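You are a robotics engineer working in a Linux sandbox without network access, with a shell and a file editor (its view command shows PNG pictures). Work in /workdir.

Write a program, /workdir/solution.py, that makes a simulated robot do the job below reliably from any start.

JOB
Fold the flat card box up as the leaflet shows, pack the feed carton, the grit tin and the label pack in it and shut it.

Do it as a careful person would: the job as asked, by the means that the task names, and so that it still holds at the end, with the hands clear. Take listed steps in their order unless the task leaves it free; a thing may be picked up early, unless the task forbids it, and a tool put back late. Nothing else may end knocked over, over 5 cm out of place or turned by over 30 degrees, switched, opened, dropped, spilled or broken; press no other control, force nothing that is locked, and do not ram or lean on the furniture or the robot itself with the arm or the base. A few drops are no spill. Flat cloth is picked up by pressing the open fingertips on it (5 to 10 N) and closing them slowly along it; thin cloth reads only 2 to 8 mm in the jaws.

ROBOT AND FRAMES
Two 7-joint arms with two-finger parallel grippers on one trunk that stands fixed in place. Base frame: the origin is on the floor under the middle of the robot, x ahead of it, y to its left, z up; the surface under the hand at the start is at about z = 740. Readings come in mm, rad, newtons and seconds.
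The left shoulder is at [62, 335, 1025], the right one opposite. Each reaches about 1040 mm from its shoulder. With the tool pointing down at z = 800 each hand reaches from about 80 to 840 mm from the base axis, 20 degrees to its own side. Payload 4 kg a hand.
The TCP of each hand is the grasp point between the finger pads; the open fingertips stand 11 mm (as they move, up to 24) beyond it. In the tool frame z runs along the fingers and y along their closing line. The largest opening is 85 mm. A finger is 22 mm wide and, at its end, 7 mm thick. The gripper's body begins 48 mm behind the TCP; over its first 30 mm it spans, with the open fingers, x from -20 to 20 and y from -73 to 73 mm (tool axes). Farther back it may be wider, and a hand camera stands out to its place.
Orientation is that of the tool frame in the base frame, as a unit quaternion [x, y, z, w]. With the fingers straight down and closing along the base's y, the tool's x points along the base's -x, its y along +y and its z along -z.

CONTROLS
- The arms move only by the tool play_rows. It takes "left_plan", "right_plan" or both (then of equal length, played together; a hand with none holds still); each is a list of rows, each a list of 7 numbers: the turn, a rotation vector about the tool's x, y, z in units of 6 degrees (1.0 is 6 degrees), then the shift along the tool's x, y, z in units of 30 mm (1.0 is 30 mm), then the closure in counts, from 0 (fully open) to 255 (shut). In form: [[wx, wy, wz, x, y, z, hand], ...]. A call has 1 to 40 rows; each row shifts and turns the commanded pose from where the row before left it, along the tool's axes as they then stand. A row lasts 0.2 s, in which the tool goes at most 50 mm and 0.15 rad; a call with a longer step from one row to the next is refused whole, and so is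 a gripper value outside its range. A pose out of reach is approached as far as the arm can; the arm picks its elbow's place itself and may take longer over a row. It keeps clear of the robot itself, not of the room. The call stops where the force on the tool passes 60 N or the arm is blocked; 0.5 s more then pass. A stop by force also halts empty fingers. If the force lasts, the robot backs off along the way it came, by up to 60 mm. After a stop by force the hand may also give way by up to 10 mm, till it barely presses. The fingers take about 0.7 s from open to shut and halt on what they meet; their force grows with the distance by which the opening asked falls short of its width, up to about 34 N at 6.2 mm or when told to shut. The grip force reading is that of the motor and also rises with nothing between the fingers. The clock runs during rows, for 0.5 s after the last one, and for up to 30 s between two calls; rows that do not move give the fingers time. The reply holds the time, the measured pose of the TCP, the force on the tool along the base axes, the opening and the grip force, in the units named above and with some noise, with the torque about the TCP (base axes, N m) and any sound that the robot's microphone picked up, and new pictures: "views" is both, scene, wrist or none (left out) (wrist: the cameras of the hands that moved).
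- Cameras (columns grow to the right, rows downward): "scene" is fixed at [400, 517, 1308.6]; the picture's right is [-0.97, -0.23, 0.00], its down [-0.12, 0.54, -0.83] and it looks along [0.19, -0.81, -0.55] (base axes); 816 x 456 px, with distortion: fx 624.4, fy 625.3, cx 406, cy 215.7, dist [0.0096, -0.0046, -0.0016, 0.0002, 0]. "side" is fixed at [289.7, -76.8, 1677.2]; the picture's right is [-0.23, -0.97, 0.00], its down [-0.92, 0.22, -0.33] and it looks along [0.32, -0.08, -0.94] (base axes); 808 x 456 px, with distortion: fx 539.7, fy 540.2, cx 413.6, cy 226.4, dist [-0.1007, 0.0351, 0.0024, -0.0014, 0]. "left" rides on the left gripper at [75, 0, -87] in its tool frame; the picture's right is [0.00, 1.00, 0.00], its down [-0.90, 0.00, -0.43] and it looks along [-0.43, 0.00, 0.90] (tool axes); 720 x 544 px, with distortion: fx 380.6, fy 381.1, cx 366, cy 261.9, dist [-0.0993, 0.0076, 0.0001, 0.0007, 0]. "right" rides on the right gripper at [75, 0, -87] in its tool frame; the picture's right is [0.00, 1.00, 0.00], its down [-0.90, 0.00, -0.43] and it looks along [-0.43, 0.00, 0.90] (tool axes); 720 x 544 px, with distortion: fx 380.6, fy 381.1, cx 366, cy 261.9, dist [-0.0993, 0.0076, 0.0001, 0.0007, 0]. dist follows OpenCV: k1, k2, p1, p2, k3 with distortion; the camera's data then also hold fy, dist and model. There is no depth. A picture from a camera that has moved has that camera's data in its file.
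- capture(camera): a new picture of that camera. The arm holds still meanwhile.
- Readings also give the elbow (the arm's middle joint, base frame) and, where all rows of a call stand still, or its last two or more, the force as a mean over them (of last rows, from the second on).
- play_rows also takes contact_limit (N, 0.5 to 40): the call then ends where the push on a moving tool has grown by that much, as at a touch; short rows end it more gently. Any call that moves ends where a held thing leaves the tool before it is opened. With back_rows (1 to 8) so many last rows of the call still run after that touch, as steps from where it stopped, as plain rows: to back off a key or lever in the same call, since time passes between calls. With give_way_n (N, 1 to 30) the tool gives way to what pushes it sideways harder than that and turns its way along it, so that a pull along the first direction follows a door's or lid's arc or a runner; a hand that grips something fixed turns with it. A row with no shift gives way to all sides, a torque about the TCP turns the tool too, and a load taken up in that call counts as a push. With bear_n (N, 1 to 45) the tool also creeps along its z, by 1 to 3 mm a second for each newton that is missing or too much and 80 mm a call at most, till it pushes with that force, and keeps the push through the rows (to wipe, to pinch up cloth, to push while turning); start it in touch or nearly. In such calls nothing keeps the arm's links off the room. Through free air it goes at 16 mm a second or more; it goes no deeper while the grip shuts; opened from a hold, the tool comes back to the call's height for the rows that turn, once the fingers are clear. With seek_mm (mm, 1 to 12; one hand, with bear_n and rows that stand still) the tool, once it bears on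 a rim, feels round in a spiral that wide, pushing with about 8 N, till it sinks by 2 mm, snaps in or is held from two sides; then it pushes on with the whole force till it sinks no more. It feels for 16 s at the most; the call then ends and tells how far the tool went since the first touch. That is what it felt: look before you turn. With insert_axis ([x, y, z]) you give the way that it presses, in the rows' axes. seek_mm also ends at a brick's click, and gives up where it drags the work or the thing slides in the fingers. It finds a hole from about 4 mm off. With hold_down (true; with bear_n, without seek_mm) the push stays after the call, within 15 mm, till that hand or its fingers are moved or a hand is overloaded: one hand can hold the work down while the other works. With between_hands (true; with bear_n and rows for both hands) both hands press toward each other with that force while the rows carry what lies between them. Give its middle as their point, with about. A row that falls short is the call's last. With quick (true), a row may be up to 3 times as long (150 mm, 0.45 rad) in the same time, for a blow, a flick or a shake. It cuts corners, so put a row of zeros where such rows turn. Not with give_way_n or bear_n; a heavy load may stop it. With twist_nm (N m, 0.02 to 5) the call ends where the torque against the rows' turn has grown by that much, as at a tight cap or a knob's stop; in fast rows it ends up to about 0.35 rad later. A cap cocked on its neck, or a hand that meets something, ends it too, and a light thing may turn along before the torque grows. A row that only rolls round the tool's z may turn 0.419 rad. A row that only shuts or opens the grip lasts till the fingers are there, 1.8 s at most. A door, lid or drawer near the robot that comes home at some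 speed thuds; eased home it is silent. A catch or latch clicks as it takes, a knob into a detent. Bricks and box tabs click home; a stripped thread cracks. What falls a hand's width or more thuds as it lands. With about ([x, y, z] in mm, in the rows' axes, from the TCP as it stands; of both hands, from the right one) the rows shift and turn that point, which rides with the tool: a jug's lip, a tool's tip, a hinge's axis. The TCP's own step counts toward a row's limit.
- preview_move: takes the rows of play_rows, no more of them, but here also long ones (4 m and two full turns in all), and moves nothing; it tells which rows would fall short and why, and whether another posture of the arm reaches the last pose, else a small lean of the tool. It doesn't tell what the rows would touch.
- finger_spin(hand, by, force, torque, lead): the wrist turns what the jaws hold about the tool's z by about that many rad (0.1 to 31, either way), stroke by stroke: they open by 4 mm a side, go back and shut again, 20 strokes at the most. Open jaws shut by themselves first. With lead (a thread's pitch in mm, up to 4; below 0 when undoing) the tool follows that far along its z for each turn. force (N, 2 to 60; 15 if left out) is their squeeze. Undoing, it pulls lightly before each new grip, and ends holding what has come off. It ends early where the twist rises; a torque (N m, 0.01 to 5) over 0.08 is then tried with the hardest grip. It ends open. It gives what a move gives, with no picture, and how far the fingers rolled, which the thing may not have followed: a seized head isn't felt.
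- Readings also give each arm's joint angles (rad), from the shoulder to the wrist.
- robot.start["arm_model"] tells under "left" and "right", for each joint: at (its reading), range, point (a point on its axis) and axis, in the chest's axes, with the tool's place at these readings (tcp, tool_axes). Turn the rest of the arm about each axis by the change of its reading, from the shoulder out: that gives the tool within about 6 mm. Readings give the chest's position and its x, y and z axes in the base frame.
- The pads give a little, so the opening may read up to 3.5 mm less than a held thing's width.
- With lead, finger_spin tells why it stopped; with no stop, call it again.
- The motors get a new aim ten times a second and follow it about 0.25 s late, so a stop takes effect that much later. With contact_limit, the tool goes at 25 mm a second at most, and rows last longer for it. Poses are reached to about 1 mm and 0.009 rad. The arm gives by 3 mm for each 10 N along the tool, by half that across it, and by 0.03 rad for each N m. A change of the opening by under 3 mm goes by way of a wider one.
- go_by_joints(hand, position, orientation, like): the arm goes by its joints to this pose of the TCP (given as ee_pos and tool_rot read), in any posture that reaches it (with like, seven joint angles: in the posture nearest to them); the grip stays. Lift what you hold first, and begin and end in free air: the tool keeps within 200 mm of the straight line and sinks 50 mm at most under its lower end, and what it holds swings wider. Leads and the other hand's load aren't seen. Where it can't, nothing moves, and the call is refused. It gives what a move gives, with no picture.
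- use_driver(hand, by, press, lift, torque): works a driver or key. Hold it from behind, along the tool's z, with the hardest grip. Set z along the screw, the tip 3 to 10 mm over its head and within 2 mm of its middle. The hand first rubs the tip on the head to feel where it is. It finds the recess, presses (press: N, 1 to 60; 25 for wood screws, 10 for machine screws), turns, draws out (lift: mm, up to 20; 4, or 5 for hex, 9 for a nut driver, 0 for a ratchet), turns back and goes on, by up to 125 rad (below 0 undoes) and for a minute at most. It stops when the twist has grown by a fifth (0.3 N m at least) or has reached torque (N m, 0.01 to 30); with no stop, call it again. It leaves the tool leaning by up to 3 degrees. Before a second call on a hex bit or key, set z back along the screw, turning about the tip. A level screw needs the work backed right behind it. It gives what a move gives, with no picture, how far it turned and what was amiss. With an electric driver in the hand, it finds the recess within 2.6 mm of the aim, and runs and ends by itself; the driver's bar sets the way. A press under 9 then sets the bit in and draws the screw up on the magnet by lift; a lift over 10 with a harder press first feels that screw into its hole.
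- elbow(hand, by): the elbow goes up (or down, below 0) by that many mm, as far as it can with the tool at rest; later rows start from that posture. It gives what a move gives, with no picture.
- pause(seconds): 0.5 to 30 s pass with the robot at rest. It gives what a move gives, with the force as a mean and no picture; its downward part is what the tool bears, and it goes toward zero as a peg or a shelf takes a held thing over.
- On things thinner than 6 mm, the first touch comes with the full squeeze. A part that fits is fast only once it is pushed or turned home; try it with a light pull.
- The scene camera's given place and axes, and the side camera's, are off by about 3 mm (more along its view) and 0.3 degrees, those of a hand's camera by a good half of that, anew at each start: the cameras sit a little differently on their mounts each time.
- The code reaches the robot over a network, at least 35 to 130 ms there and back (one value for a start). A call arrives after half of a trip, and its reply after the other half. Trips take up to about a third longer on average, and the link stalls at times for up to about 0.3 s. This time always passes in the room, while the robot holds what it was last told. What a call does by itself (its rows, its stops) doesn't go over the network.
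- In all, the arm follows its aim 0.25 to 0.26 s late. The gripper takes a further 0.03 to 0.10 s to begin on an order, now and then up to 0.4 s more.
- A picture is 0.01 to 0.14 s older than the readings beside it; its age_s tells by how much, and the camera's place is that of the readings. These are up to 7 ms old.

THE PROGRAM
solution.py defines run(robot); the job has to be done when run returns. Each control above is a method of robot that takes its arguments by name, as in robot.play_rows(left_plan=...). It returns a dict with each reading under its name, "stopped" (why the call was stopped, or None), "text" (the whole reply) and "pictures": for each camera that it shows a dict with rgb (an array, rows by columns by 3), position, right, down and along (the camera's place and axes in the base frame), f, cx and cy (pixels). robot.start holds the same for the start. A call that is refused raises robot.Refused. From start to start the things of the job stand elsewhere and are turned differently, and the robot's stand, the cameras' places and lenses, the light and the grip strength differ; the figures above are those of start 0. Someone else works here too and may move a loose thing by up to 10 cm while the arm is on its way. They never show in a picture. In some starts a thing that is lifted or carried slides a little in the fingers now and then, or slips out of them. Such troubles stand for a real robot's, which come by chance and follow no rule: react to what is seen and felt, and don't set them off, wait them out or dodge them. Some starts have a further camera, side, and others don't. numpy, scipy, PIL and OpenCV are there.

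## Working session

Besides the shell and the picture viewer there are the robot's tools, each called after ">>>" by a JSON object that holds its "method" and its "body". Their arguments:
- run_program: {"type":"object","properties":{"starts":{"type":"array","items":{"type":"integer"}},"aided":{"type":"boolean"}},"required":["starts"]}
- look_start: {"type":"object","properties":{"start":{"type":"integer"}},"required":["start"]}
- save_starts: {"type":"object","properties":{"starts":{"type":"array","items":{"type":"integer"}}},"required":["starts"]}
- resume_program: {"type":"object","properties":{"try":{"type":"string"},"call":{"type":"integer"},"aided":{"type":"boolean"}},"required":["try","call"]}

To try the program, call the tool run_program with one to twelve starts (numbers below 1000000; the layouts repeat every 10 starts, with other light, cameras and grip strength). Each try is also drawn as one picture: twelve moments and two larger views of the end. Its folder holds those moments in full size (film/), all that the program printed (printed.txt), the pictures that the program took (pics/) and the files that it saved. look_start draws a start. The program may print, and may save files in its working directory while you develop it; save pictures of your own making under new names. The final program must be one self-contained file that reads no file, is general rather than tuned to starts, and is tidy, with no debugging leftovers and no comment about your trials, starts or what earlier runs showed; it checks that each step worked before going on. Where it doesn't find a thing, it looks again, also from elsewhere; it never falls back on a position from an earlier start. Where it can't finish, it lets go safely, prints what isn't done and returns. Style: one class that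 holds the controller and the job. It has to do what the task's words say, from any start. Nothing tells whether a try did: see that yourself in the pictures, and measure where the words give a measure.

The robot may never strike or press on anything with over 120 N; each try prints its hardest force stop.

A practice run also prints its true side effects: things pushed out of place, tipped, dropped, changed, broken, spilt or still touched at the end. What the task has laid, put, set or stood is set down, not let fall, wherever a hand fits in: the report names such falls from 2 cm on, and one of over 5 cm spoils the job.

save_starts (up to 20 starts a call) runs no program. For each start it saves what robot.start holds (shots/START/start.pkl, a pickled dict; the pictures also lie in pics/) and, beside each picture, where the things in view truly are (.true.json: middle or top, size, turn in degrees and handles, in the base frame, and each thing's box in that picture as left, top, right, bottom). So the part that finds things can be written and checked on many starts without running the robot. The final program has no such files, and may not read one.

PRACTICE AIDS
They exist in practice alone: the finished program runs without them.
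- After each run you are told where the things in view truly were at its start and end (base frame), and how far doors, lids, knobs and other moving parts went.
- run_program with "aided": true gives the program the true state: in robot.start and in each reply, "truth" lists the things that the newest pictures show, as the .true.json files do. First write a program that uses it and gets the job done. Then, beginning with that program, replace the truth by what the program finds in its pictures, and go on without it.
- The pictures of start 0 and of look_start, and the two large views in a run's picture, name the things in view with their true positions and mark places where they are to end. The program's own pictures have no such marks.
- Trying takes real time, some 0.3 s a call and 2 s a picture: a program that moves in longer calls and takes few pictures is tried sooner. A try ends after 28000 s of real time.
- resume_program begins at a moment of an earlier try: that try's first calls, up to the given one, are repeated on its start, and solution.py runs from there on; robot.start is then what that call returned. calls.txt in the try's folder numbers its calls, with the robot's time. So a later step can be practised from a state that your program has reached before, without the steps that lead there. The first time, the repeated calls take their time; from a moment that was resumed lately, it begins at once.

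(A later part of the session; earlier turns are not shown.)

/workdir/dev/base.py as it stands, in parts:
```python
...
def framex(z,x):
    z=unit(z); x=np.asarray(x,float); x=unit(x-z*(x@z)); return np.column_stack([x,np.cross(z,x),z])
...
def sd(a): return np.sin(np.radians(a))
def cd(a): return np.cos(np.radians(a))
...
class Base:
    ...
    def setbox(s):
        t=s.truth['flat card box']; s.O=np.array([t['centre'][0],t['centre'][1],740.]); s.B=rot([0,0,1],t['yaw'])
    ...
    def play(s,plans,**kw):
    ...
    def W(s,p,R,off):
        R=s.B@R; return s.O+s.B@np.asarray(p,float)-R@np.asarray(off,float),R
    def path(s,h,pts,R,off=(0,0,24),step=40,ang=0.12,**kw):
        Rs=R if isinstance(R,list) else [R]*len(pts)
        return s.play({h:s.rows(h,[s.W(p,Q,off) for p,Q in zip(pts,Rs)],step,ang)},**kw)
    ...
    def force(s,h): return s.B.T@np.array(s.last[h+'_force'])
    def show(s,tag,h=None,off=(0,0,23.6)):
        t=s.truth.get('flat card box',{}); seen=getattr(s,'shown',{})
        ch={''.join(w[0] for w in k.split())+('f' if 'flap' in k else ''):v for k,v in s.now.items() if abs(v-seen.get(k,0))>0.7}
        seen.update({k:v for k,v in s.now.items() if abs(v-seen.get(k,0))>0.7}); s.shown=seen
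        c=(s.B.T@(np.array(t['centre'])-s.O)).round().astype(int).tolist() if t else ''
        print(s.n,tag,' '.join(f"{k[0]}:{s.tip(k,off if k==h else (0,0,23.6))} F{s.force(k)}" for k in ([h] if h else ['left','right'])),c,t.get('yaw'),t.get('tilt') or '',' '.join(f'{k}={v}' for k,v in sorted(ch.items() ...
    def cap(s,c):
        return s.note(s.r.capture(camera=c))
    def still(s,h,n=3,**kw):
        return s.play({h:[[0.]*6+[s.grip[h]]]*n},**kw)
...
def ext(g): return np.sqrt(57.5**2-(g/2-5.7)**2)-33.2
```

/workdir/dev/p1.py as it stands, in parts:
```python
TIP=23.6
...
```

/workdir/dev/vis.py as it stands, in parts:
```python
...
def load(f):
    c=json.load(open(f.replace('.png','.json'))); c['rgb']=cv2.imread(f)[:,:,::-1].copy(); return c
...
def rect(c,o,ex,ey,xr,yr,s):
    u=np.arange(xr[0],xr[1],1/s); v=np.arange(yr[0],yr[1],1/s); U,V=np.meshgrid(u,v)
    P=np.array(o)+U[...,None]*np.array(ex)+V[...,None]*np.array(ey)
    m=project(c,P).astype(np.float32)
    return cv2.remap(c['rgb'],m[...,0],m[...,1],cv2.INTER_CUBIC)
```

View /workdir/pics/leaf.png

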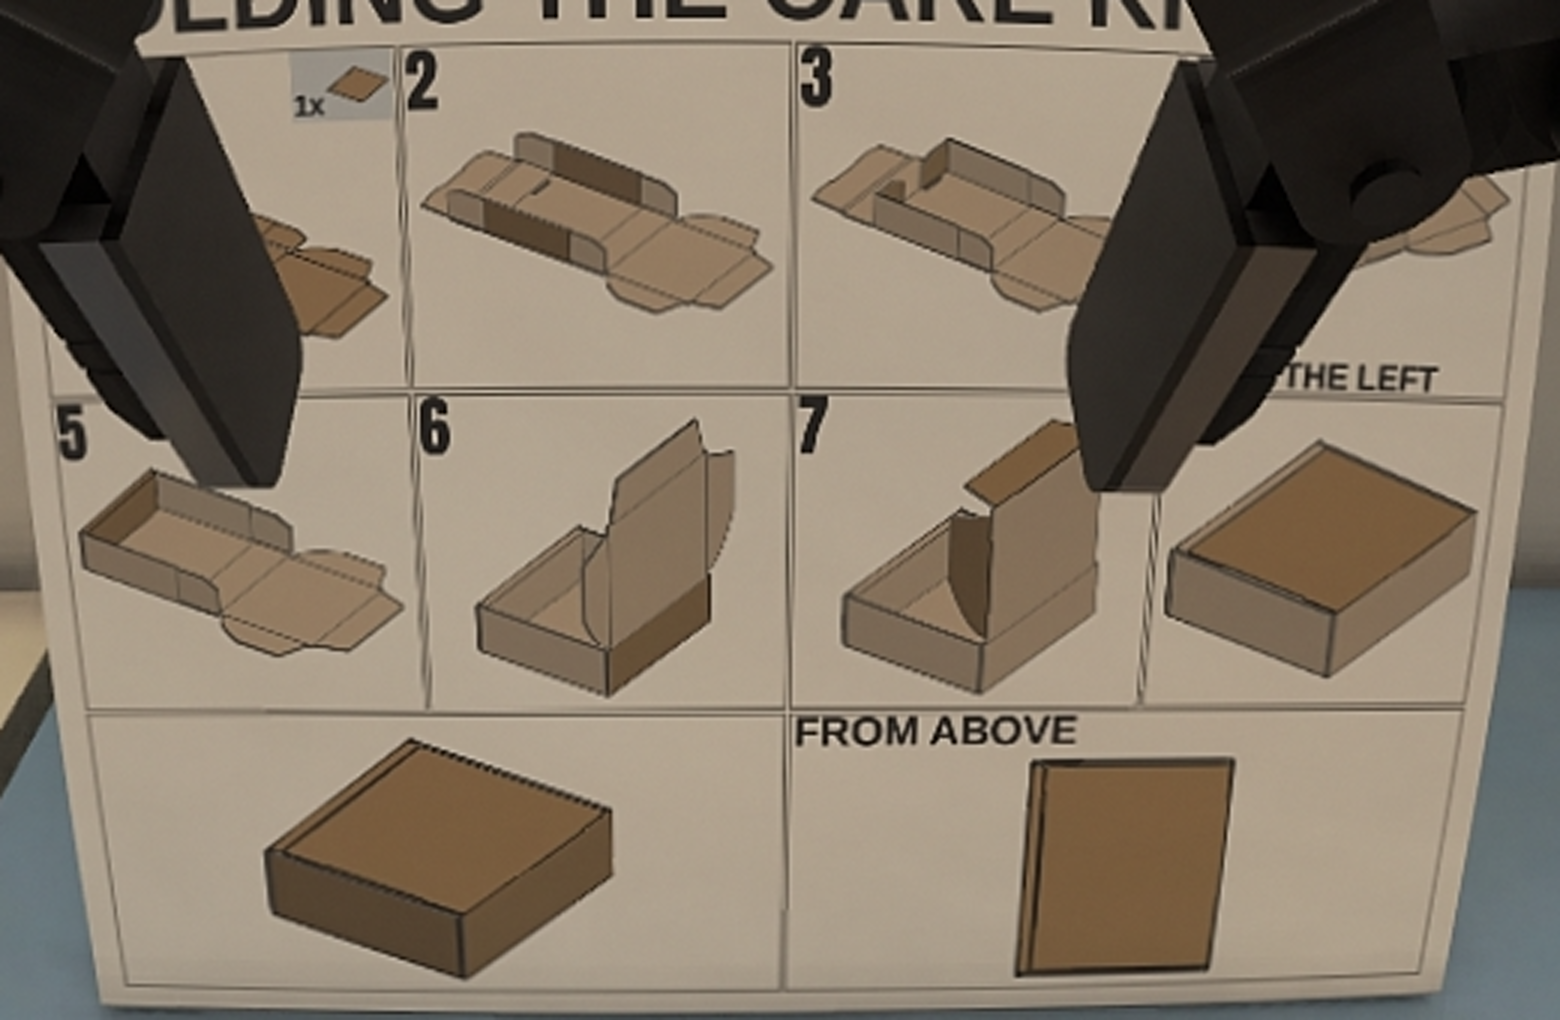

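View /workdir/runs/028_start1/film.png

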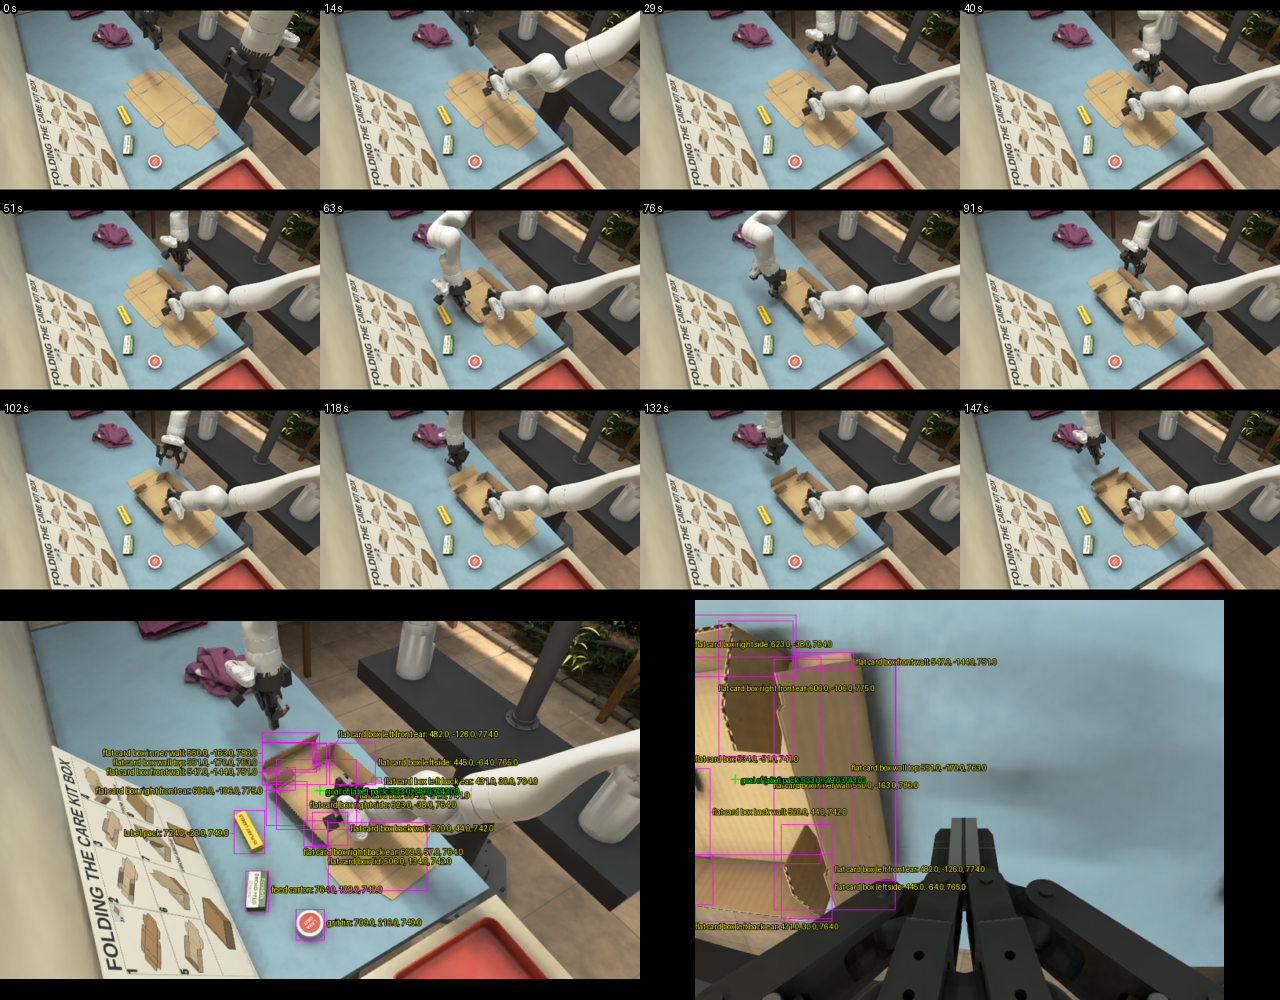

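```bash
cd /workdir; cat dev/e23.py; cat dev/e21.py; tail -5 runs/028_start1/calls.txt; cat dev/mont.py dev/vis.py
```

```text
def run(robot):
    b=P(robot); b.cap('side'); b.setbox(); b.show('')
    R=framex([0,sd(3),-cd(3)],[1,0,0])
    b.roll('right')
    b.cap('side'); b.cap('right')
def run(robot):
    b=P(robot); b.setbox()
    b.setgrip('right',255); b.setgrip('left',255)
    RL=framex([0,-sd(45),-cd(45)],[1,0,0])
    b.joints('left',[0,45,120],RL)
    b.hold('left',[0,45,4],RL,38)
    R=framex([0,sd(10),-cd(10)],[1,0,0])
    b.joints('right',[-150,0,100],R)
    b.setbox()
    b.side('right',-1,R)
    b.path('right',[[-100,-60,90],[150,-60,90]],R); b.setbox()
    b.side('right',1,R); b.setbox()
    b.ear('right',1,-1,R,sig=70,top=128,lean=15)
    b.ear('right',-1,-1,R,sig=70,top=128,lean=15)
    R=framex([0,0,-1],[0,-1,0])
    b.path('right',[[0,-150,90],[0,-185,40]],R); b.setbox()
    b.lift('right',[0,-1,0],[0,-123.5,1.5],50,R,55,15,lean=1.5); b.setbox()
    b.crease('right',[0,-1,0],[0,-126,3],47,R,145)
    b.lift('right',[0,-1,0],[0,-71.5,1.5],57,R,40,14,lean=1.5); b.setbox()
63 136.4 s play_rows
64 137.2 s play_rows
65 141.6 s play_rows
66 144.0 s play_rows
67 147.4 s play_rows
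import sys,cv2,numpy as np
# usage: mont.py out cols scale files...
out=sys.argv[1]; cols=int(sys.argv[2]); sc=float(sys.argv[3]); fs=sys.argv[4:]
ims=[]
for f in fs:
    crop=None
    if ':' in f: f,c=f.split(':'); crop=[int(x) for x in c.split(',')]
    im=cv2.imread(f)
    if crop: im=im[crop[1]:crop[3],crop[0]:crop[2]]
    im=cv2.resize(im,None,fx=sc,fy=sc,interpolation=cv2.INTER_CUBIC if sc>1 else cv2.INTER_AREA)
    cv2.putText(im,f.split('/')[-1],(5,15),0,0.5,(0,255,255),1); ims.append(im)
H=max(i.shape[0] for i in ims); W=max(i.shape[1] for i in ims)
ims=[cv2.copyMakeBorder(i,0,H-i.shape[0],0,W-i.shape[1],cv2.BORDER_CONSTANT) for i in ims]
while len(ims)%cols: ims.append(np.zeros_like(ims[0]))
cv2.imwrite(out,np.vstack([np.hstack(ims[i:i+cols]) for i in range(0,len(ims),cols)]))
import cv2,json,numpy as np
def load(f):
    c=json.load(open(f.replace('.png','.json'))); c['rgb']=cv2.imread(f)[:,:,::-1].copy(); return c
def project(c,P):
    P=np.asarray(P,float); d=P-np.array(c['position'])
    z=d@np.array(c['along']); x=d@np.array(c['right'])/z; y=d@np.array(c['down'])/z
    k1,k2,p1,p2,k3=c['dist']; r2=x*x+y*y; g=1+k1*r2+k2*r2*r2+k3*r2**3
    return np.stack([c['f']*(x*g+2*p1*x*y+p2*(r2+2*x*x))+c['cx'], c['fy']*(y*g+p1*(r2+2*y*y)+2*p2*x*y)+c['cy']],-1)
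def rect(c,o,ex,ey,xr,yr,s):
    u=np.arange(xr[0],xr[1],1/s); v=np.arange(yr[0],yr[1],1/s); U,V=np.meshgrid(u,v)
    P=np.array(o)+U[...,None]*np.array(ex)+V[...,None]*np.array(ey)
    m=project(c,P).astype(np.float32)
    return cv2.remap(c['rgb'],m[...,0],m[...,1],cv2.INTER_CUBIC)
```

```bash
cd /workdir; cat > dev/p2.py <<'EOF'
class Q(P):
    def bp(s,h,pts,step=15,wait=0,x=0,**kw):
        """pts: (y,z,lean,gap): place of the outer finger's inner tip edge"""
        rows=[]
        for (y,z,lam,g) in pts:
            R=framex([0,sd(lam),-cd(lam)],[1,0,0]); sy=np.sign(R[1,1])
            s.grip[h]=float(np.clip((85.5-g)/0.335,0,255)); s.off=(0,-sy*max(g,0)/2,ext(max(g,0))-0.4)
            rows+=s.rows(h,[s.W([x,y,z],R,s.off)],step)+[[0.]*6+[s.grip[h]]]*wait
        return s.play({h:rows},**kw)
    def roll(s,h):
        s.bp(h,[(-160,50,52,85),(-135,14,52,85),(-118,12,52,85)],step=30); s.show('pre',h,s.off)
        r=29
        s.bp(h,[(-71.5-r*cd(a)-1.5*sd(a)+a/90*4,1.5+r*sd(a)-1.5*cd(a),52,85) for a in (35,50,65,80,90)],step=5); s.show('up',h,s.off); s.cap('left')
        def K(psi,lag=4):
            A=np.array([-70.5+r*cd(psi)+1.5*sd(psi),57-r*sd(psi)+1.5*cd(psi)]); B=np.array([-73,57-r]); d=A-B
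            return (B[0]+lag,B[1],np.degrees(np.arctan2(d[1],d[0])),np.hypot(*d))
        s.bp(h,[(-69,29,52,g) for g in (75,65,58)],wait=1); s.show('g58',h,s.off)
        for seg in ((-15,0),(10,20,30),(40,50),(60,70)):
            s.bp(h,[K(p) for p in seg],wait=1); s.show(f'psi{seg[-1]} g{s.last[h+"_finger_gap"]}',h,s.off); s.cap('left')
        for g in (9,5,0):
            s.bp(h,[(-68.3-g/2+3,26,0,g)],wait=2); s.show(f'g{s.last[h+"_finger_gap"]} {s.last[h+"_gripper_force"]}',h,s.off)
        s.cap('left')
EOF
cat > dev/e25.py <<'EOF'
def run(robot):
    b=Q(robot); b.cap('side'); b.setbox(); b.show('')
    b.roll('right')
    b.cap('side'); b.cap('right'); b.show('')
EOF
cat dev/base.py dev/p1.py dev/p2.py dev/e25.py > solution.py
```

```text
(no output)
```

>>> {"method": "resume_program", "body": {"try": "028_start1", "call": 67, "aided": true}}

```text
start 1: the program ran to its end; ended at 170 s after 19 calls; force stops 0; side effects: kit box is still touched; kit box inner is still touched; picture: runs/029_start1/film.png
truly, at the start (base frame, mm): flat card box middle [533.0, -49.0, 741.0], turned 9.0 degrees; feed carton middle [764.0, 108.0, 749.0], turned 61.0 degrees; flat card box inside top [533.0, -47.0, 743.0], turned 9.0 degrees; grit tin middle [709.0, 216.0, 749.0], turned 13.0 degrees; label pack middle [724.0, -26.0, 749.0], turned -91.0 degrees; flat card box front wall middle [549.0, -144.0, 741.0], turned to -0.0 degrees (shut 90.0, open 0.0); flat card box wall top middle [553.0, -171.0, 741.0], turned to -0.0 degrees (shut 90.0, open 0.0); flat card box inner wall middle [557.0, -199.0, 741.0], turned to 0.0 degrees (shut 90.0, open 0.0); flat card box left front ear middle [444.0, -162.0, 741.0], turned to -0.0 degrees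 (shut 90.0, open 0.0); flat card box left side middle [428.0, -66.0, 741.0], turned to -0.0 degrees (shut 90.0, open 0.0); flat card box right front ear middle [653.0, -128.0, 741.0], turned to -0.0 degrees (shut 90.0, open 0.0); flat card box right side middle [638.0, -32.0, 741.0], turned to -0.0 degrees (shut 90.0, open 0.0); flat card box back wall middle [518.0, 46.0, 741.0], turned to -0.0 degrees (shut 90.0, open 0.0); flat card box left back ear middle [413.0, 29.0, 741.0], turned to 0.0 degrees (shut 90.0, open 0.0); flat card box lid flap middle [490.0, 221.0, 741.0], turned to 0.0 degrees (shut 90.0, open 0.0); flat card box right back ear middle [623.0, 63.0, 741.0], turned to 0.0 degrees (shut 90.0, open 0.0)
truly, at the end (base frame, mm): flat card box middle [534.0, -51.0, 741.0], turned 9.0 degrees; feed carton middle [764.0, 108.0, 749.0], turned 61.0 degrees; flat card box inside top [534.0, -49.0, 743.0], turned 9.0 degrees; grit tin middle [709.0, 216.0, 749.0], turned 13.0 degrees; label pack middle [724.0, -26.0, 749.0], turned -91.0 degrees; flat card box wall top middle [544.0, -115.0, 794.0], turned to 10.9 degrees (shut 90.0, open 0.0); flat card box inner wall middle [540.0, -90.0, 796.0], turned to 72.7 degrees (shut 90.0, open 0.0); flat card box back wall middle [520.0, 44.0, 742.0], turned to 0.6 degrees (shut 90.0, open 0.0); flat card box front wall middle [544.0, -119.0, 766.0], turned to 96.6 degrees (shut 90.0, open 0.0); flat card box right front ear middle [605.0, -92.0, 771.0], turned to 125.2 degrees (shut 90.0, open 0.0); flat card box left front ear middle [479.0, -112.0, 771.0], turned to 124.6 degrees (shut 90.0, open 0.0); flat card box left back ear middle [434.0, 31.0, 765.0], turned to -0.3 degrees (shut 90.0, open 0.0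); flat card box right back ear middle [607.0, 57.0, 765.0], turned to -0.4 degrees (shut 90.0, open 0.0); flat card box left side middle [448.0, -64.0, 765.0], turned to 76.3 degrees (shut 90.0, open 0.0); flat card box right side middle [621.0, -38.0, 765.0], turned to 76.2 degrees (shut 90.0, open 0.0); flat card box lid middle [506.0, 134.0, 742.0], turned to -0.6 degrees (shut 90.0, open 0.0)
truly, parts that move: flat card box front wall turns from 90 (shut) to 0 (open) degrees: -0 at the start, -0.1 to 97.6 on the way, 96.6 at the end; flat card box wall top turns from 90 (shut) to 0 (open) degrees: -0 at the start, -0 to 16.3 on the way, 10.9 at the end; flat card box inner wall turns from 90 (shut) to 0 (open) degrees: 0 at the start, 0 to 154.6 on the way, 72.7 at the end; flat card box left front ear turns from 90 (shut) to 0 (open) degrees: -0 at the start, -0.1 to 171.3 on the way, 124.6 at the end; flat card box left side turns from 90 (shut) to 0 (open) degrees: -0 at the start, -0 to 90.3 on the way, 76.3 at the end; flat card box right front ear turns from 90 (shut) to 0 (open) degrees: -0 at the start, -0.2 to 172 on the way, 125.2 at the end; flat card box right side turns from 90 (shut) to 0 (open) degrees: -0 at the start, -0 to 129.2 on the way, 76.2 at the end; flat card box back wall turns from 90 (shut) to 0 (open) degrees: -0 at the start, -0 to 0.6 on the way, 0.6 at the end
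1  l:[-0.7 44.2  6.1] F[-0.5  3.5 34. ] r:[   1.3 -180.9   68. ] F[-0.8 -0.7 -0.1] [0, 0, 1] 8.0  fw=22.7 iw=85.7 lfe=93.2 ls=70.5 rfe=94.2 rs=68.5 wt=4.8
2 pre r:[  -1.1 -117.9   14.6] F[-0.2  0.2  0.1] [0, 0, 1] 8.0  
3 up r:[ -1.7 -70.9  31.2] F[-1.3 -5.5 -2.3] [0, 0, 1] 8.0  fw=91.7 iw=71.5 lfe=107.1 rfe=110.1 wt=3.0
5 g58 r:[ -0.7 -69.5  32.1] F[-0.4 -3.6  0.7] [0, 0, 1] 8.0  fw=94.9 iw=67.6 lfe=110.7 rfe=112.1 wt=1.9
6 psi0 g43.5 r:[ -0.4 -69.1  33.1] F[-0.5 -2.   4.2] [0, 0, 1] 8.0  fw=97.5 iw=65.2 lfe=115.2 rfe=116.2 rs=69.9 wt=3.7
8 psi30 g34.2 r:[  0.2 -65.9  44.4] F[-6.  -4.1 26.1] [0, 0, 1] 8.0  iw=66.2 lfe=118.2 ls=72.1 rfe=119.3 rs=71.5 wt=7.6
10 psi50 g26.4 r:[  1.1 -64.4  50.6] F[-7.9 -2.3 35.4] [0, 0, 1] 8.0  iw=71.1 lfe=119.7 ls=73.1 rfe=120.7 rs=72.8 wt=6.1
12 psi70 g17.8 r:[  2.9 -62.4  55.2] F[-7.6  0.6 42. ] [0, 0, 1] 8.0  iw=69.4 lfe=122.3 ls=74.4 rfe=123.2 rs=74.1 wt=9.8
14 g10.3 6.2 r:[  5.  -61.3  56.7] F[-4.9  3.1 44.2] [0, 0, 1] 8.0  iw=70.5 lfe=123.1 ls=75.2 rfe=123.9 rs=75.0 wt=10.7
15 g0.0 3.7 r:[  5.1 -59.8  57.6] F[-5.6  1.2 47.4] [0, 0, 1] 9.0  
16 g0.0 4.0 r:[  5.3 -57.5  57.8] F[-5.2  2.3 46.5] [0, 0, 1] 9.0  fw=96.6 iw=72.6 lfe=124.6 ls=76.2 rfe=125.2 rs=76.1
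19  l:[-0.3 43.9  6.1] F[ 0.1  2.1 31.8] r:[  5.3 -57.5  57.8] F[-5.2  2.3 46.5] [0, 0, 1] 9.0
```

```bash
cd /workdir; ls runs/029_start1/pics/*.png; python dev/mont.py pics/m.png 3 0.75 $(ls runs/029_start1/pics/*left.png | tail -6)
```

```text
runs/029_start1/pics/093_side.png
runs/029_start1/pics/097_left.png
runs/029_start1/pics/100_left.png
runs/029_start1/pics/102_left.png
runs/029_start1/pics/104_left.png
runs/029_start1/pics/107_left.png
runs/029_start1/pics/112_left.png
runs/029_start1/pics/113_side.png
runs/029_start1/pics/114_right.png
```

View /workdir/pics/m.png

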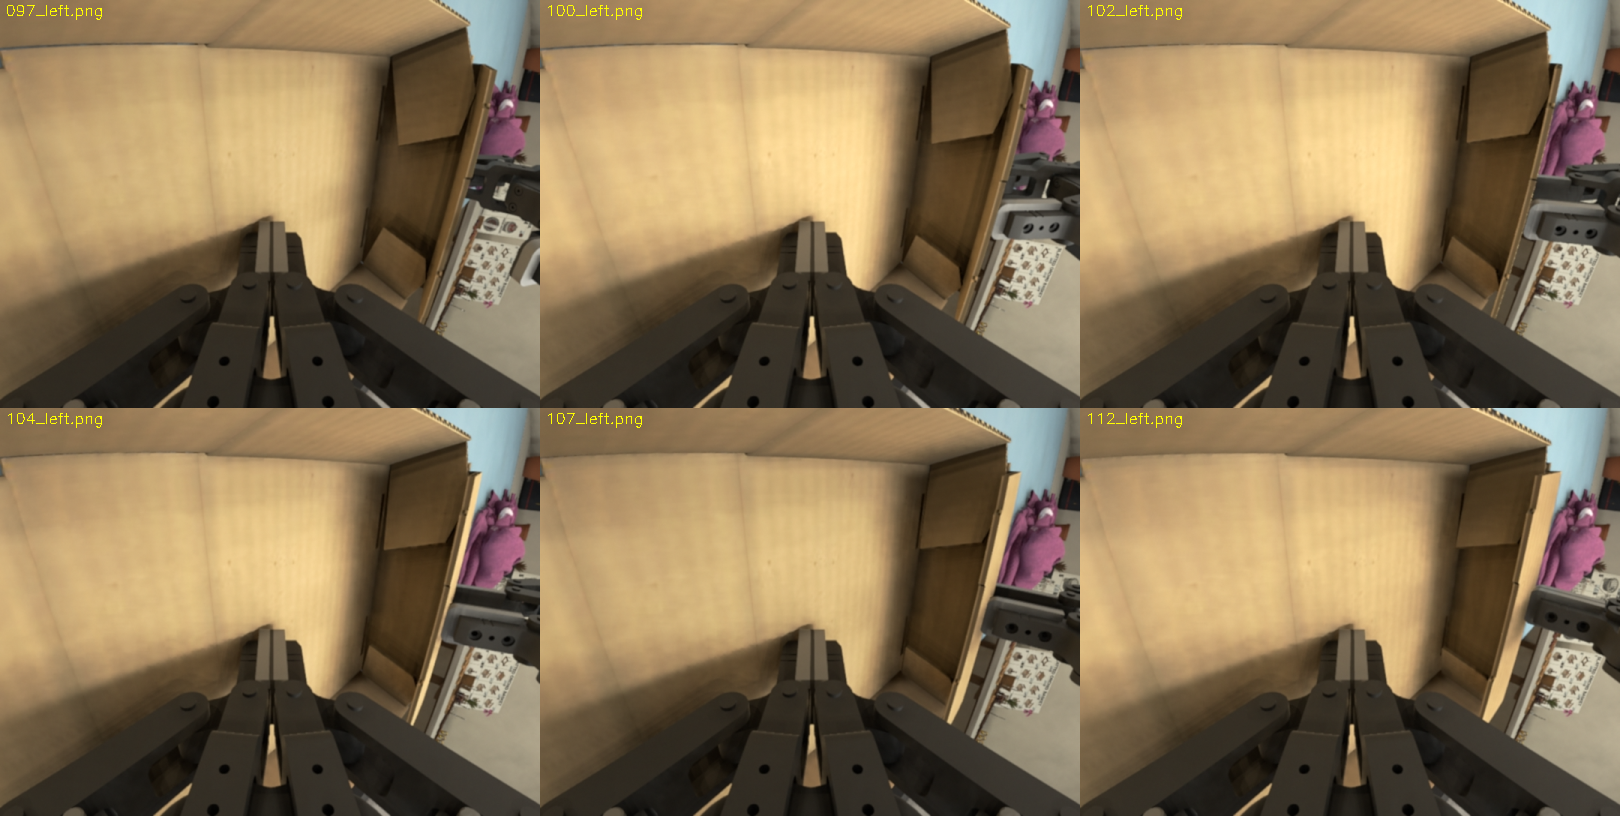

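```bash
cd /workdir; grep -l "over\|a1[3-6]" runs/*/printed.txt | head -30; grep -h "left side\|ls=1[2-9]\|rs=1[2-9]" runs/0{08,09,10,11,12,13,14,15,16,17,18,19}*/printed.txt | grep -E "1[2-7][0-9]\.[0-9]" | cut -c1-260 | head -30
```

```text
runs/018_start1/printed.txt
runs/024_start1/printed.txt
runs/028_start1/printed.txt
[-123.5    7.5 -127.5    1.     1.5] Ft -1.2 Fr 5.4 B [-131.   -48.7    0.3] r:[-127.2    0.     6.5] F[-5.2 -0.4  1.8] [539.0, -55.0, 741.0] 9.0 0 {'left side': 6.1}
[-125.5    7.5 -125.5    1.     2. ] Ft -1.1 Fr 2.9 B [-127.3  -49.2    0.6] r:[-127.1   -0.3    7.1] F[-2.9 -0.2  1.2] [539.0, -55.0, 741.0] 9.0 0 {'left side': 1.1}
[-128.5    7.5 -123.5    1.     2. ] Ft -4.3 Fr 6.1 B [-127.2  -48.9    0.6] r:[-131.8   -0.2    7.2] F[-6.  -0.5  4.4] [539.0, -55.0, 741.0] 9.0 0 {'left side': 0.9}
[-127.4   10.5 -122.4    4.     6. ] Ft 1.4 Fr 4.1 B [-126.4  -49.5    2.2] r:[-131.2   -0.9    8.6] F[-4.1 -1.3 -1.2] [539.0, -55.0, 741.0] 10.0 0 {'left side': 2.9}
released r:[-150.5  -24.8   49.4] F[ 0.7  0.1 -0.4] [539.0, -55.0, 741.0] 10.0 0 {'left side': 0.9}
later r:[-150.6  -24.7   49. ] F[-1.4  0.3  0.5] [540.0, -55.0, 741.0] 10.0 0 {'left side': 0.9}
later r:[-150.6  -24.7   49. ] F[-0.2 -0.4  0.3] [540.0, -55.0, 741.0] 10.0 0 {'left side': 0.8}
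a 5 Ft 0.8 Fr 7.8 r:[-128.3  -10.8    2.1] F[-7.8 -2.7 -0.5] [539.0, -54.0, 741.0] 9.0 0 {'left side': 2.4}
a 10 Ft 2.1 Fr 7.2 r:[-127.7  -11.     5.1] F[-7.4 -2.1 -1.4] [540.0, -54.0, 741.0] 9.0 0 {'left side': 5.7}
a 15 Ft 1.7 Fr 7.0 r:[-126.5  -11.     9.4] F[-7.2 -2.1 -0.4] [540.0, -54.0, 741.0] 9.0 0 {'left side': 10.4}
a 20 Ft 2.6 Fr 6.8 r:[-124.9  -11.1   13.2] F[-7.2 -1.5 -0.9] [541.0, -54.0, 741.0] 10.0 0 {'left side': 13.7}
a 5 Ft -0.5 Fr 11.9 r:[-128.7  -12.3    2.5] F[-11.9  -5.    0.9] [545.0, -53.0, 741.0] 10.0 0 {'left side': 2.1}
a 10 Ft 1.1 Fr 11.8 r:[-128.2  -12.1    6.2] F[-11.8  -5.4   0.2] [545.0, -53.0, 741.0] 10.0 0 {'left side': 6.4}
a 15 Ft 2.4 Fr 10.6 r:[-126.9  -12.2   10.1] F[-10.9  -4.   -0.3] [545.0, -53.0, 741.0] 10.0 0 {'left side': 11.4}
a 20 Ft 3.1 Fr 10.1 r:[-125.8  -12.2   13.4] F[-10.6  -2.9  -0.4] [545.0, -53.0, 741.0] 10.0 0 {'left side': 15.0}
a 25 Ft 3.8 Fr 9.6 r:[-124.1  -11.6   18. ] F[-10.3  -3.6  -0.2] [546.0, -53.0, 741.0] 10.0 0 {'left side': 20.4}
released r:[-140.5  -11.5   40.1] F[ 0.4 -0.1  0.1] [546.0, -53.0, 741.0] 10.0 0 {'left side': 4.6}
later r:[-140.4  -11.1   39.6] F[-0.4  0.2  0. ] [545.0, -53.0, 741.0] 10.0 0 {'left side': 4.6}
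down r:[-135.1   -9.9    4.1] F[-0.2  0.1  0. ] [545.0, -53.0, 741.0] 10.0 0 {'left side': 2.9}
a 12 Ft 1.4 Fr 5.8 r:[-127.5   -9.6    7.5] F[-5.9  0.9 -0.6] [545.0, -53.0, 741.0] 10.0 0 {'left side': 7.6}
a 20 Ft 2.8 Fr 7.1 r:[-125.5   -9.8   11.2] F[-7.6 -0.9 -1.2] [545.0, -53.0, 741.0] 10.0 0 {'left side': 12.6}
a 30 Ft 3.3 Fr 6.7 r:[-123.3   -9.9   17.9] F[-7.4 -0.6 -0.7] [546.0, -53.0, 741.0] 11.0 0 {'left side': 20.7}
a 30 Ft 0.3 Fr 2.8 r:[-121.8  -10.2   23. ] F[-2.7 -0.2  1. ] [546.0, -53.0, 741.0] 11.0 0 {'left side': 26.1}
lift r:[-121.7    5.5    2.8] F[-10.8  -1.4   0.6] [537.0, -50.0, 741.0] 9.0 0 {'left side': 0.9}
off r:[-136.1   44.9   34.7] F[ 0.2 -0.   0.3] [537.0, -50.0, 741.0] 9.0 0 {'left side': 13.0}
over r:[-58.4 -10.9  32.1] F[-3.2 -0.1  1.7] [537.0, -51.0, 741.0] 9.0 0 {'left side': 129.0}
down r:[135.4  44.2   1.4] F[-1.8 -1.3  6.6] [538.0, -51.0, 741.0] 9.0 0 {'left side': 63.9}
push r:[129.6  44.9   1.2] F[13.6  1.3  2.1] [537.0, -51.0, 741.0] 9.0 0 {'left side': 63.9}
off r:[135.6  44.1  33. ] F[ 0.1 -0.2  0.4] [536.0, -51.0, 741.0] 9.0 0 {'right side': 17.0, 'left side': 63.9}
over r:[ 58.9 -12.   33.8] F[3.1 0.9 0.2] [536.0, -52.0, 741.0] 9.0 0 {'right side': 127.4, 'left side': 63.9}
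```

```bash
cd /workdir; cat > dev/e26.py <<'EOF'
def run(robot):
    b=Q(robot); b.cap('side'); b.setbox(); b.show(''); h='right'
    R=framex([0,sd(10),-cd(10)],[1,0,0])
    out=np.array([1.,0,0]); hinge=np.array([81.5,-10,1.5]); up=np.array([0,0,1.]); L=48.5
    off=(-11,0,TIP); r=L-10
    def P(a):
        if a<=90: p=hinge+out*(L*cd(a)+1.5*sd(a)); p[2]=max(3,hinge[2]+L*sd(a)-10.5)
        else: p=hinge+out*(r*cd(a)+1.5*sd(a))+up*(r*sd(a)-1.5*cd(a))
        return p
    b.path(h,[P(50)+out*8+up*35,P(50)+out*8]+[P(a) for a in range(60,121,10)],R,off,step=20); b.show('120',h,off)
    for a in (130,140,150,160,170,180):
        b.path(h,[P(a-5),P(a)],R,off); b.show(str(a),h,off)
        if np.linalg.norm(b.force(h))>35: break
    b.r.pause(seconds=5); b.cap('left');b.still(h,1); b.show('wait',h,off)
    b.path(h,[P(x) for x in range(a,49,-5)],R,off,step=20); b.show('rest',h,off)
    b.cap('left'); b.show('')
EOF
cat dev/base.py dev/p1.py dev/p2.py dev/e26.py > solution.py
```

```text
(no output)
```

>>> {"method": "resume_program", "body": {"try": "024_start1", "call": 31, "aided": true}}

```text
start 1: the program ran to its end; ended at 92 s after 13 calls; force stops 0; side effects: kit box is still touched; picture: runs/030_start1/film.png
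truly, at the start (base frame, mm): flat card box middle [533.0, -49.0, 741.0], turned 9.0 degrees; feed carton middle [764.0, 108.0, 749.0], turned 61.0 degrees; flat card box inside top [533.0, -47.0, 743.0], turned 9.0 degrees; grit tin middle [709.0, 216.0, 749.0], turned 13.0 degrees; label pack middle [724.0, -26.0, 749.0], turned -91.0 degrees; flat card box front wall middle [549.0, -144.0, 741.0], turned to -0.0 degrees (shut 90.0, open 0.0); flat card box wall top middle [553.0, -171.0, 741.0], turned to -0.0 degrees (shut 90.0, open 0.0); flat card box inner wall middle [557.0, -199.0, 741.0], turned to 0.0 degrees (shut 90.0, open 0.0); flat card box left front ear middle [444.0, -162.0, 741.0], turned to -0.0 degrees (shut 90.0, open 0.0); flat card box left side middle [428.0, -66.0, 741.0], turned to -0.0 degrees (shut 90.0, open 0.0); flat card box right front ear middle [653.0, -128.0, 741.0], turned to -0.0 degrees (shut 90.0, open 0.0); flat card box right side middle [638.0, -32.0, 741.0], turned to -0.0 degrees (shut 90.0, open 0.0); flat card box back wall middle [518.0, 46.0, 741.0], turned to -0.0 degrees (shut 90.0, open 0.0); flat card box left back ear middle [413.0, 29.0, 741.0], turned to 0.0 degrees (shut 90.0, open 0.0); flat card box lid flap middle [490.0, 221.0, 741.0], turned to 0.0 degrees (shut 90.0, open 0.0); flat card box right back ear middle [623.0, 63.0, 741.0], turned to 0.0 degrees (shut 90.0, open 0.0)
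truly, at the end (base frame, mm): flat card box middle [533.0, -52.0, 741.0], turned 9.0 degrees; feed carton middle [764.0, 108.0, 749.0], turned 61.0 degrees; flat card box inside top [533.0, -51.0, 743.0], turned 9.0 degrees; grit tin middle [709.0, 216.0, 749.0], turned 13.0 degrees; label pack middle [724.0, -26.0, 749.0], turned -91.0 degrees; flat card box back wall middle [519.0, 43.0, 742.0], turned to 0.5 degrees (shut 90.0, open 0.0); flat card box right side middle [612.0, -40.0, 766.0], turned to 95.1 degrees (shut 90.0, open 0.0); flat card box right front ear middle [645.0, -126.0, 768.0], turned to -43.8 degrees (shut 90.0, open 0.0); flat card box left back ear middle [430.0, 29.0, 764.0], turned to -0.3 degrees (shut 90.0, open 0.0); flat card box right back ear middle [617.0, 50.0, 767.0], turned to -43.8 degrees (shut 90.0, open 0.0); flat card box left side middle [444.0, -66.0, 765.0], turned to 70.2 degrees (shut 90.0, open 0.0); flat card box lid middle [505.0, 133.0, 742.0], turned to -0.6 degrees (shut 90.0, open 0.0); flat card box front wall middle [548.0, -148.0, 742.0], turned to 0.2 degrees (shut 90.0, open 0.0); flat card box left lid wing middle [410.0, 121.0, 742.0], turned to -0.0 degrees (shut 90.0, open 0.0); flat card box right lid wing middle [599.0, 150.0, 742.0], turned to -0.0 degrees (shut 90.0, open 0.0); flat card box wall top middle [552.0, -175.0, 742.0], turned to -0.0 degrees (shut 90.0, open 0.0)
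truly, parts that move: flat card box front wall turns from 90 (shut) to 0 (open) degrees: -0 at the start, -0 to 0.4 on the way, 0.2 at the end; flat card box wall top turns from 90 (shut) to 0 (open) degrees: -0 at the start, -0 to -0 on the way, -0 at the end; flat card box inner wall turns from 90 (shut) to 0 (open) degrees: 0 at the start, 0 to 0 on the way, -0 at the end; flat card box left front ear turns from 90 (shut) to 0 (open) degrees: -0 at the start, -0 to -0 on the way, -0 at the end; flat card box left side turns from 90 (shut) to 0 (open) degrees: -0 at the start, -0 to 70.3 on the way, 70.2 at the end; flat card box right front ear turns from 90 (shut) to 0 (open) degrees: -0 at the start, -78.3 to -0 on the way, -43.8 at the end; flat card box right side turns from 90 (shut) to 0 (open) degrees: -0 at the start, -0 to 160.8 on the way, 95.1 at the end; flat card box back wall turns from 90 (shut) to 0 (open) degrees: -0 at the start, -0 to 0.6 on the way, 0.5 at the end
1  l:[-0.1 44.2  6.1] F[-1.3  2.4 33.8] r:[69.6 -9.2 32.2] F[ 1.6 -1.6  2.5] [0, 0, 1] 9.0  ls=70.3 rs=129.2
2 120 r:[ 63.2 -10.7  34.6] F[2.3 0.9 1.7] [0, 0, 1] 9.0  rs=121.4
3 130 r:[ 58.  -10.4  31.6] F[ 3.1 -0.9  1.3] [0, 0, 1] 9.0  rs=130.8
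4 140 r:[ 55.  -10.6  29.1] F[ 3.9 -0.1  3. ] [0, 0, 1] 9.0  rbe=-2.2 rfe=-2.2 rs=135.8
5 150 r:[ 53.2 -10.6  27.2] F[6.9 0.9 7.4] [0, 0, 1] 9.0  rbe=-9.7 rfe=-9.7 rs=140.0
6 160 r:[ 51.4 -10.5  25.2] F[ 6.1 -0.3 11.2] [0, 0, 1] 9.0  rbe=-19.0 rfe=-19.0 rs=143.7
7 170 r:[ 49.4 -10.4  22.6] F[ 3.6 -3.  17.3] [0, 0, 1] 9.0  rbe=-30.7 rfe=-30.8 rs=148.2
8 180 r:[ 46.4 -10.4  15.6] F[ 0.1 -2.8 19.6] [0, 0, 1] 9.0  rbe=-72.4 rfe=-72.4 rs=159.9
10 wait r:[ 46.2 -10.5  15.2] F[ 0.8 -3.5 19.5] [0, 0, 1] 9.0  rbe=-78.2 rfe=-78.3 rs=160.8
11 rest r:[112.8 -11.4  26.4] F[ 0.8 -0.2  0. ] [0, 0, 1] 9.0  rbe=-43.8 rfe=-43.8 rs=95.1
12  l:[ 0.1 44.   6.2] F[-2.7  1.7 33.6] r:[123.8 -11.4  26.3] F[ 0.8 -0.2  0. ] [0, 0, 1] 9.0
```

```bash
cd /workdir; cat > dev/e26.py <<'EOF'
def run(robot):
    b=Q(robot); b.cap('side'); b.setbox(); h='right'
    R=framex([0,sd(10),-cd(10)],[1,0,0])
    out=np.array([1.,0,0]); hinge=np.array([81.5,-10,1.5]); up=np.array([0,0,1.]); L=48.5
    off=(-11,0,TIP); r=L-10
    def P(a):
        if a<=90: p=hinge+out*(L*cd(a)+1.5*sd(a)); p[2]=max(3,hinge[2]+L*sd(a)-10.5)
        else: p=hinge+out*(r*cd(a)+1.5*sd(a))+up*(r*sd(a)-1.5*cd(a))
        return p
    for top,w in ((130,0),(130,20),(150,0),(150,10),(165,0),(165,10)):
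        b.path(h,[P(a) for a in list(range(60,top,10))+[top]],R,off,step=20)
        if w: b.r.pause(seconds=w); b.still(h,1)
        b.show(f'{top} {w}',h,off)
        b.path(h,[P(x) for x in range(top,59,-5)],R,off,step=20); b.show('rest',h,off)
    b.r.pause(seconds=20); b.still(h,1); b.show('later',h,off)
EOF
cat dev/base.py dev/p1.py dev/p2.py dev/e26.py > solution.py
```

```text
(no output)
```

>>> {"method": "resume_program", "body": {"try": "024_start1", "call": 31, "aided": true}}

```text
start 1: the program ran to its end; ended at 177 s after 21 calls; force stops 0; side effects: kit box is still touched; picture: runs/031_start1/film.png
truly, at the start (base frame, mm): flat card box middle [533.0, -49.0, 741.0], turned 9.0 degrees; feed carton middle [764.0, 108.0, 749.0], turned 61.0 degrees; flat card box inside top [533.0, -47.0, 743.0], turned 9.0 degrees; grit tin middle [709.0, 216.0, 749.0], turned 13.0 degrees; label pack middle [724.0, -26.0, 749.0], turned -91.0 degrees; flat card box front wall middle [549.0, -144.0, 741.0], turned to -0.0 degrees (shut 90.0, open 0.0); flat card box wall top middle [553.0, -171.0, 741.0], turned to -0.0 degrees (shut 90.0, open 0.0); flat card box inner wall middle [557.0, -199.0, 741.0], turned to 0.0 degrees (shut 90.0, open 0.0); flat card box left front ear middle [444.0, -162.0, 741.0], turned to -0.0 degrees (shut 90.0, open 0.0); flat card box left side middle [428.0, -66.0, 741.0], turned to -0.0 degrees (shut 90.0, open 0.0); flat card box right front ear middle [653.0, -128.0, 741.0], turned to -0.0 degrees (shut 90.0, open 0.0); flat card box right side middle [638.0, -32.0, 741.0], turned to -0.0 degrees (shut 90.0, open 0.0); flat card box back wall middle [518.0, 46.0, 741.0], turned to -0.0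 degrees (shut 90.0, open 0.0); flat card box left back ear middle [413.0, 29.0, 741.0], turned to 0.0 degrees (shut 90.0, open 0.0); flat card box lid flap middle [490.0, 221.0, 741.0], turned to 0.0 degrees (shut 90.0, open 0.0); flat card box right back ear middle [623.0, 63.0, 741.0], turned to 0.0 degrees (shut 90.0, open 0.0)
truly, at the end (base frame, mm): flat card box middle [533.0, -53.0, 741.0], turned 8.0 degrees; feed carton middle [764.0, 108.0, 749.0], turned 61.0 degrees; flat card box inside top [533.0, -51.0, 743.0], turned 8.0 degrees; grit tin middle [709.0, 216.0, 749.0], turned 13.0 degrees; label pack middle [724.0, -26.0, 749.0], turned -91.0 degrees; flat card box back wall middle [519.0, 42.0, 742.0], turned to 0.6 degrees (shut 90.0, open 0.0); flat card box right side middle [612.0, -41.0, 766.0], turned to 94.1 degrees (shut 90.0, open 0.0); flat card box right front ear middle [643.0, -129.0, 767.0], turned to -38.5 degrees (shut 90.0, open 0.0); flat card box left back ear middle [430.0, 29.0, 764.0], turned to -0.3 degrees (shut 90.0, open 0.0); flat card box right back ear middle [616.0, 50.0, 767.0], turned to -38.5 degrees (shut 90.0, open 0.0); flat card box left side middle [444.0, -66.0, 765.0], turned to 70.2 degrees (shut 90.0, open 0.0); flat card box lid middle [506.0, 132.0, 742.0], turned to -0.6 degrees (shut 90.0, open 0.0); flat card box front wall middle [547.0, -148.0, 742.0], turned to 0.2 degrees (shut 90.0, open 0.0); flat card box right lid wing middle [600.0, 149.0, 742.0], turned to -0.0 degrees (shut 90.0, open 0.0); flat card box left lid wing middle [411.0, 121.0, 742.0], turned to -0.0 degrees (shut 90.0, open 0.0); flat card box wall top middle [551.0, -176.0, 742.0], turned to -0.0 degrees (shut 90.0, open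 0.0)
truly, parts that move: flat card box front wall turns from 90 (shut) to 0 (open) degrees: -0 at the start, -0 to 0.4 on the way, 0.2 at the end; flat card box wall top turns from 90 (shut) to 0 (open) degrees: -0 at the start, -0 to -0 on the way, -0 at the end; flat card box inner wall turns from 90 (shut) to 0 (open) degrees: 0 at the start, 0 to 0 on the way, -0 at the end; flat card box left front ear turns from 90 (shut) to 0 (open) degrees: -0 at the start, -0 to -0 on the way, -0 at the end; flat card box left side turns from 90 (shut) to 0 (open) degrees: -0 at the start, -0 to 70.3 on the way, 70.2 at the end; flat card box right front ear turns from 90 (shut) to 0 (open) degrees: -0 at the start, -69.4 to -0 on the way, -38.5 at the end; flat card box right side turns from 90 (shut) to 0 (open) degrees: -0 at the start, -0 to 158 on the way, 94.1 at the end; flat card box back wall turns from 90 (shut) to 0 (open) degrees: -0 at the start, -0 to 0.6 on the way, 0.6 at the end
2 130 0 r:[ 58.6 -10.4  30.3] F[3.  1.9 1.9] [0, 0, 1] 9.0  ls=70.3 rs=131.2
3 rest r:[106.6 -10.4  30.7] F[ 0.1 -0.6  0.6] [0, 0, 1] 9.0  rs=71.0
5 130 20 r:[ 57.2 -10.4  30.9] F[ 2.1 -0.6  1.4] [0, -1, 1] 9.0  rs=132.1
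6 rest r:[105.2 -11.4  30.8] F[ 0.1 -0.3  0.2] [0, -1, 1] 9.0  rs=78.5
7 150 0 r:[ 54.1 -11.   27.2] F[7.4 1.5 7.3] [0, -1, 1] 9.0  rbe=-7.0 rfe=-7.0 rs=139.0
8 rest r:[105.7 -10.7  30.5] F[0.6 0.1 0.6] [0, -1, 1] 9.0  rbe=-1.3 rfe=-1.2 rs=80.4
10 150 10 r:[ 52.7 -11.   25.6] F[5.6 0.2 4.9] [0, -1, 1] 8.0  rbe=-16.9 rfe=-16.9 rs=142.1
11 rest r:[107.  -11.2  31.1] F[ 0.2 -0.1 -1. ] [0, -1, 1] 8.0  rbe=-5.6 rfe=-5.6 rs=84.6
12 165 0 r:[ 51.7 -11.2  23.7] F[ 6.8  0.4 14.7] [0, -1, 1] 8.0  rbe=-21.7 rfe=-21.7 rs=145.0
13 rest r:[105.6 -11.2  30.4] F[ 0.6 -0.2 -0.8] [0, -1, 1] 8.0  rbe=-10.3 rfe=-10.2 rs=85.7
15 165 10 r:[ 47.4 -10.6  16.9] F[3.9 0.2 7.9] [0, -1, 1] 8.0  rbe=-69.4 rfe=-69.4 rs=158.0
16 rest r:[106.  -10.7  31. ] F[ 0.3 -0.2  0.2] [0, -1, 1] 8.0  rbe=-38.6 rfe=-38.5 rs=94.2
17 later r:[106.  -10.9  31.1] F[ 1.   1.  -0.6] [0, -1, 1] 8.0
```

```bash
cd /workdir; ls pics | head -50; cat tab.py; ls shots/3 shots/3/pics; cat > dev/top.py <<'EOF'
import sys; sys.path.insert(0,'dev'); sys.path.insert(0,'.')
from vis import *
import os
ims=[]
for i in range(10):
    f=f'shots/{i}/pics/000_scene.png'
    c=load(f)
    im=rect(c,[1000,500,740],[0,-1,0],[-1,0,0],(0,1100),(0,800),0.36)[:,:,::-1].copy()
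    for x in range(300,1000,100):
        v=int((1000-x)*0.36); cv2.line(im,(0,v),(im.shape[1],v),(0,255,255) if x==500 else (90,90,90),1); cv2.putText(im,str(x),(0,v-2),0,0.35,(0,255,255),1)
    for y in range(-500,500,100):
        u=int((500-y)*0.36); cv2.line(im,(u,0),(u,im.shape[0]),(0,255,255) if y==0 else (90,90,90),1)
    cv2.putText(im,str(i),(20,20),0,0.7,(0,0,255),2)
    ims.append(im)
ims+= [np.zeros_like(im)]*2
cv2.imwrite('pics/m.png',np.vstack([np.hstack(ims[i:i+4]) for i in (0,4,8)]))
EOF
python dev/top.py
```

```text
leaf.png
m.png
rect013.png
rect017.png
sides.png
import json,pickle,glob
import numpy as np
def truth(i):
    T={}
    for f in glob.glob(f'shots/{i}/pics/*.true.json'):
        for t in json.load(open(f))['things']: T[t['name']]=t
    return T
if __name__=='__main__':
  for i in range(20):
    T=truth(i); s=pickle.load(open(f'shots/{i}/start.pkl','rb'))
    b=T['flat card box']
    print(i,b['centre'],b['size'],b['yaw'],'|',[(n[:4],T[n]['centre'],T[n]['yaw'],T[n]['size']) for n in ('feed carton','grit tin','label pack') if n in T], s['left_ee_pos'],s['right_ee_pos'],s['chest position'],s['chest axes'][0])
  names=set()
  for i in range(20): names|=set(truth(i))
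  print(names)
  for i in range(10):
    T=truth(i); b=T['flat card box']; c=np.array(b['centre']); a=np.radians(b['yaw']); R=np.array([[np.cos(a),-np.sin(a),0],[np.sin(a),np.cos(a),0],[0,0,1]])
    if i in (0,2,3,4):
      print('start',i)
      for n,t in sorted(T.items()):
        if 'pivot' in t: print('  ',n, 'c',np.round((np.array(t['centre'])-c)@R,0),'piv',np.round((np.array(t['pivot'])-c)@R,0),'ax',np.round(np.array(t['axis'])@R,1),t['now'],t['shut_open'])
shots/3:
pics
start.pkl

shots/3/pics:
000_left.json
000_left.png
000_left.true.json
000_right.json
000_right.png
000_right.true.json
000_scene.json
000_scene.png
000_scene.true.json
000_side.json
000_side.png
000_side.true.json
```

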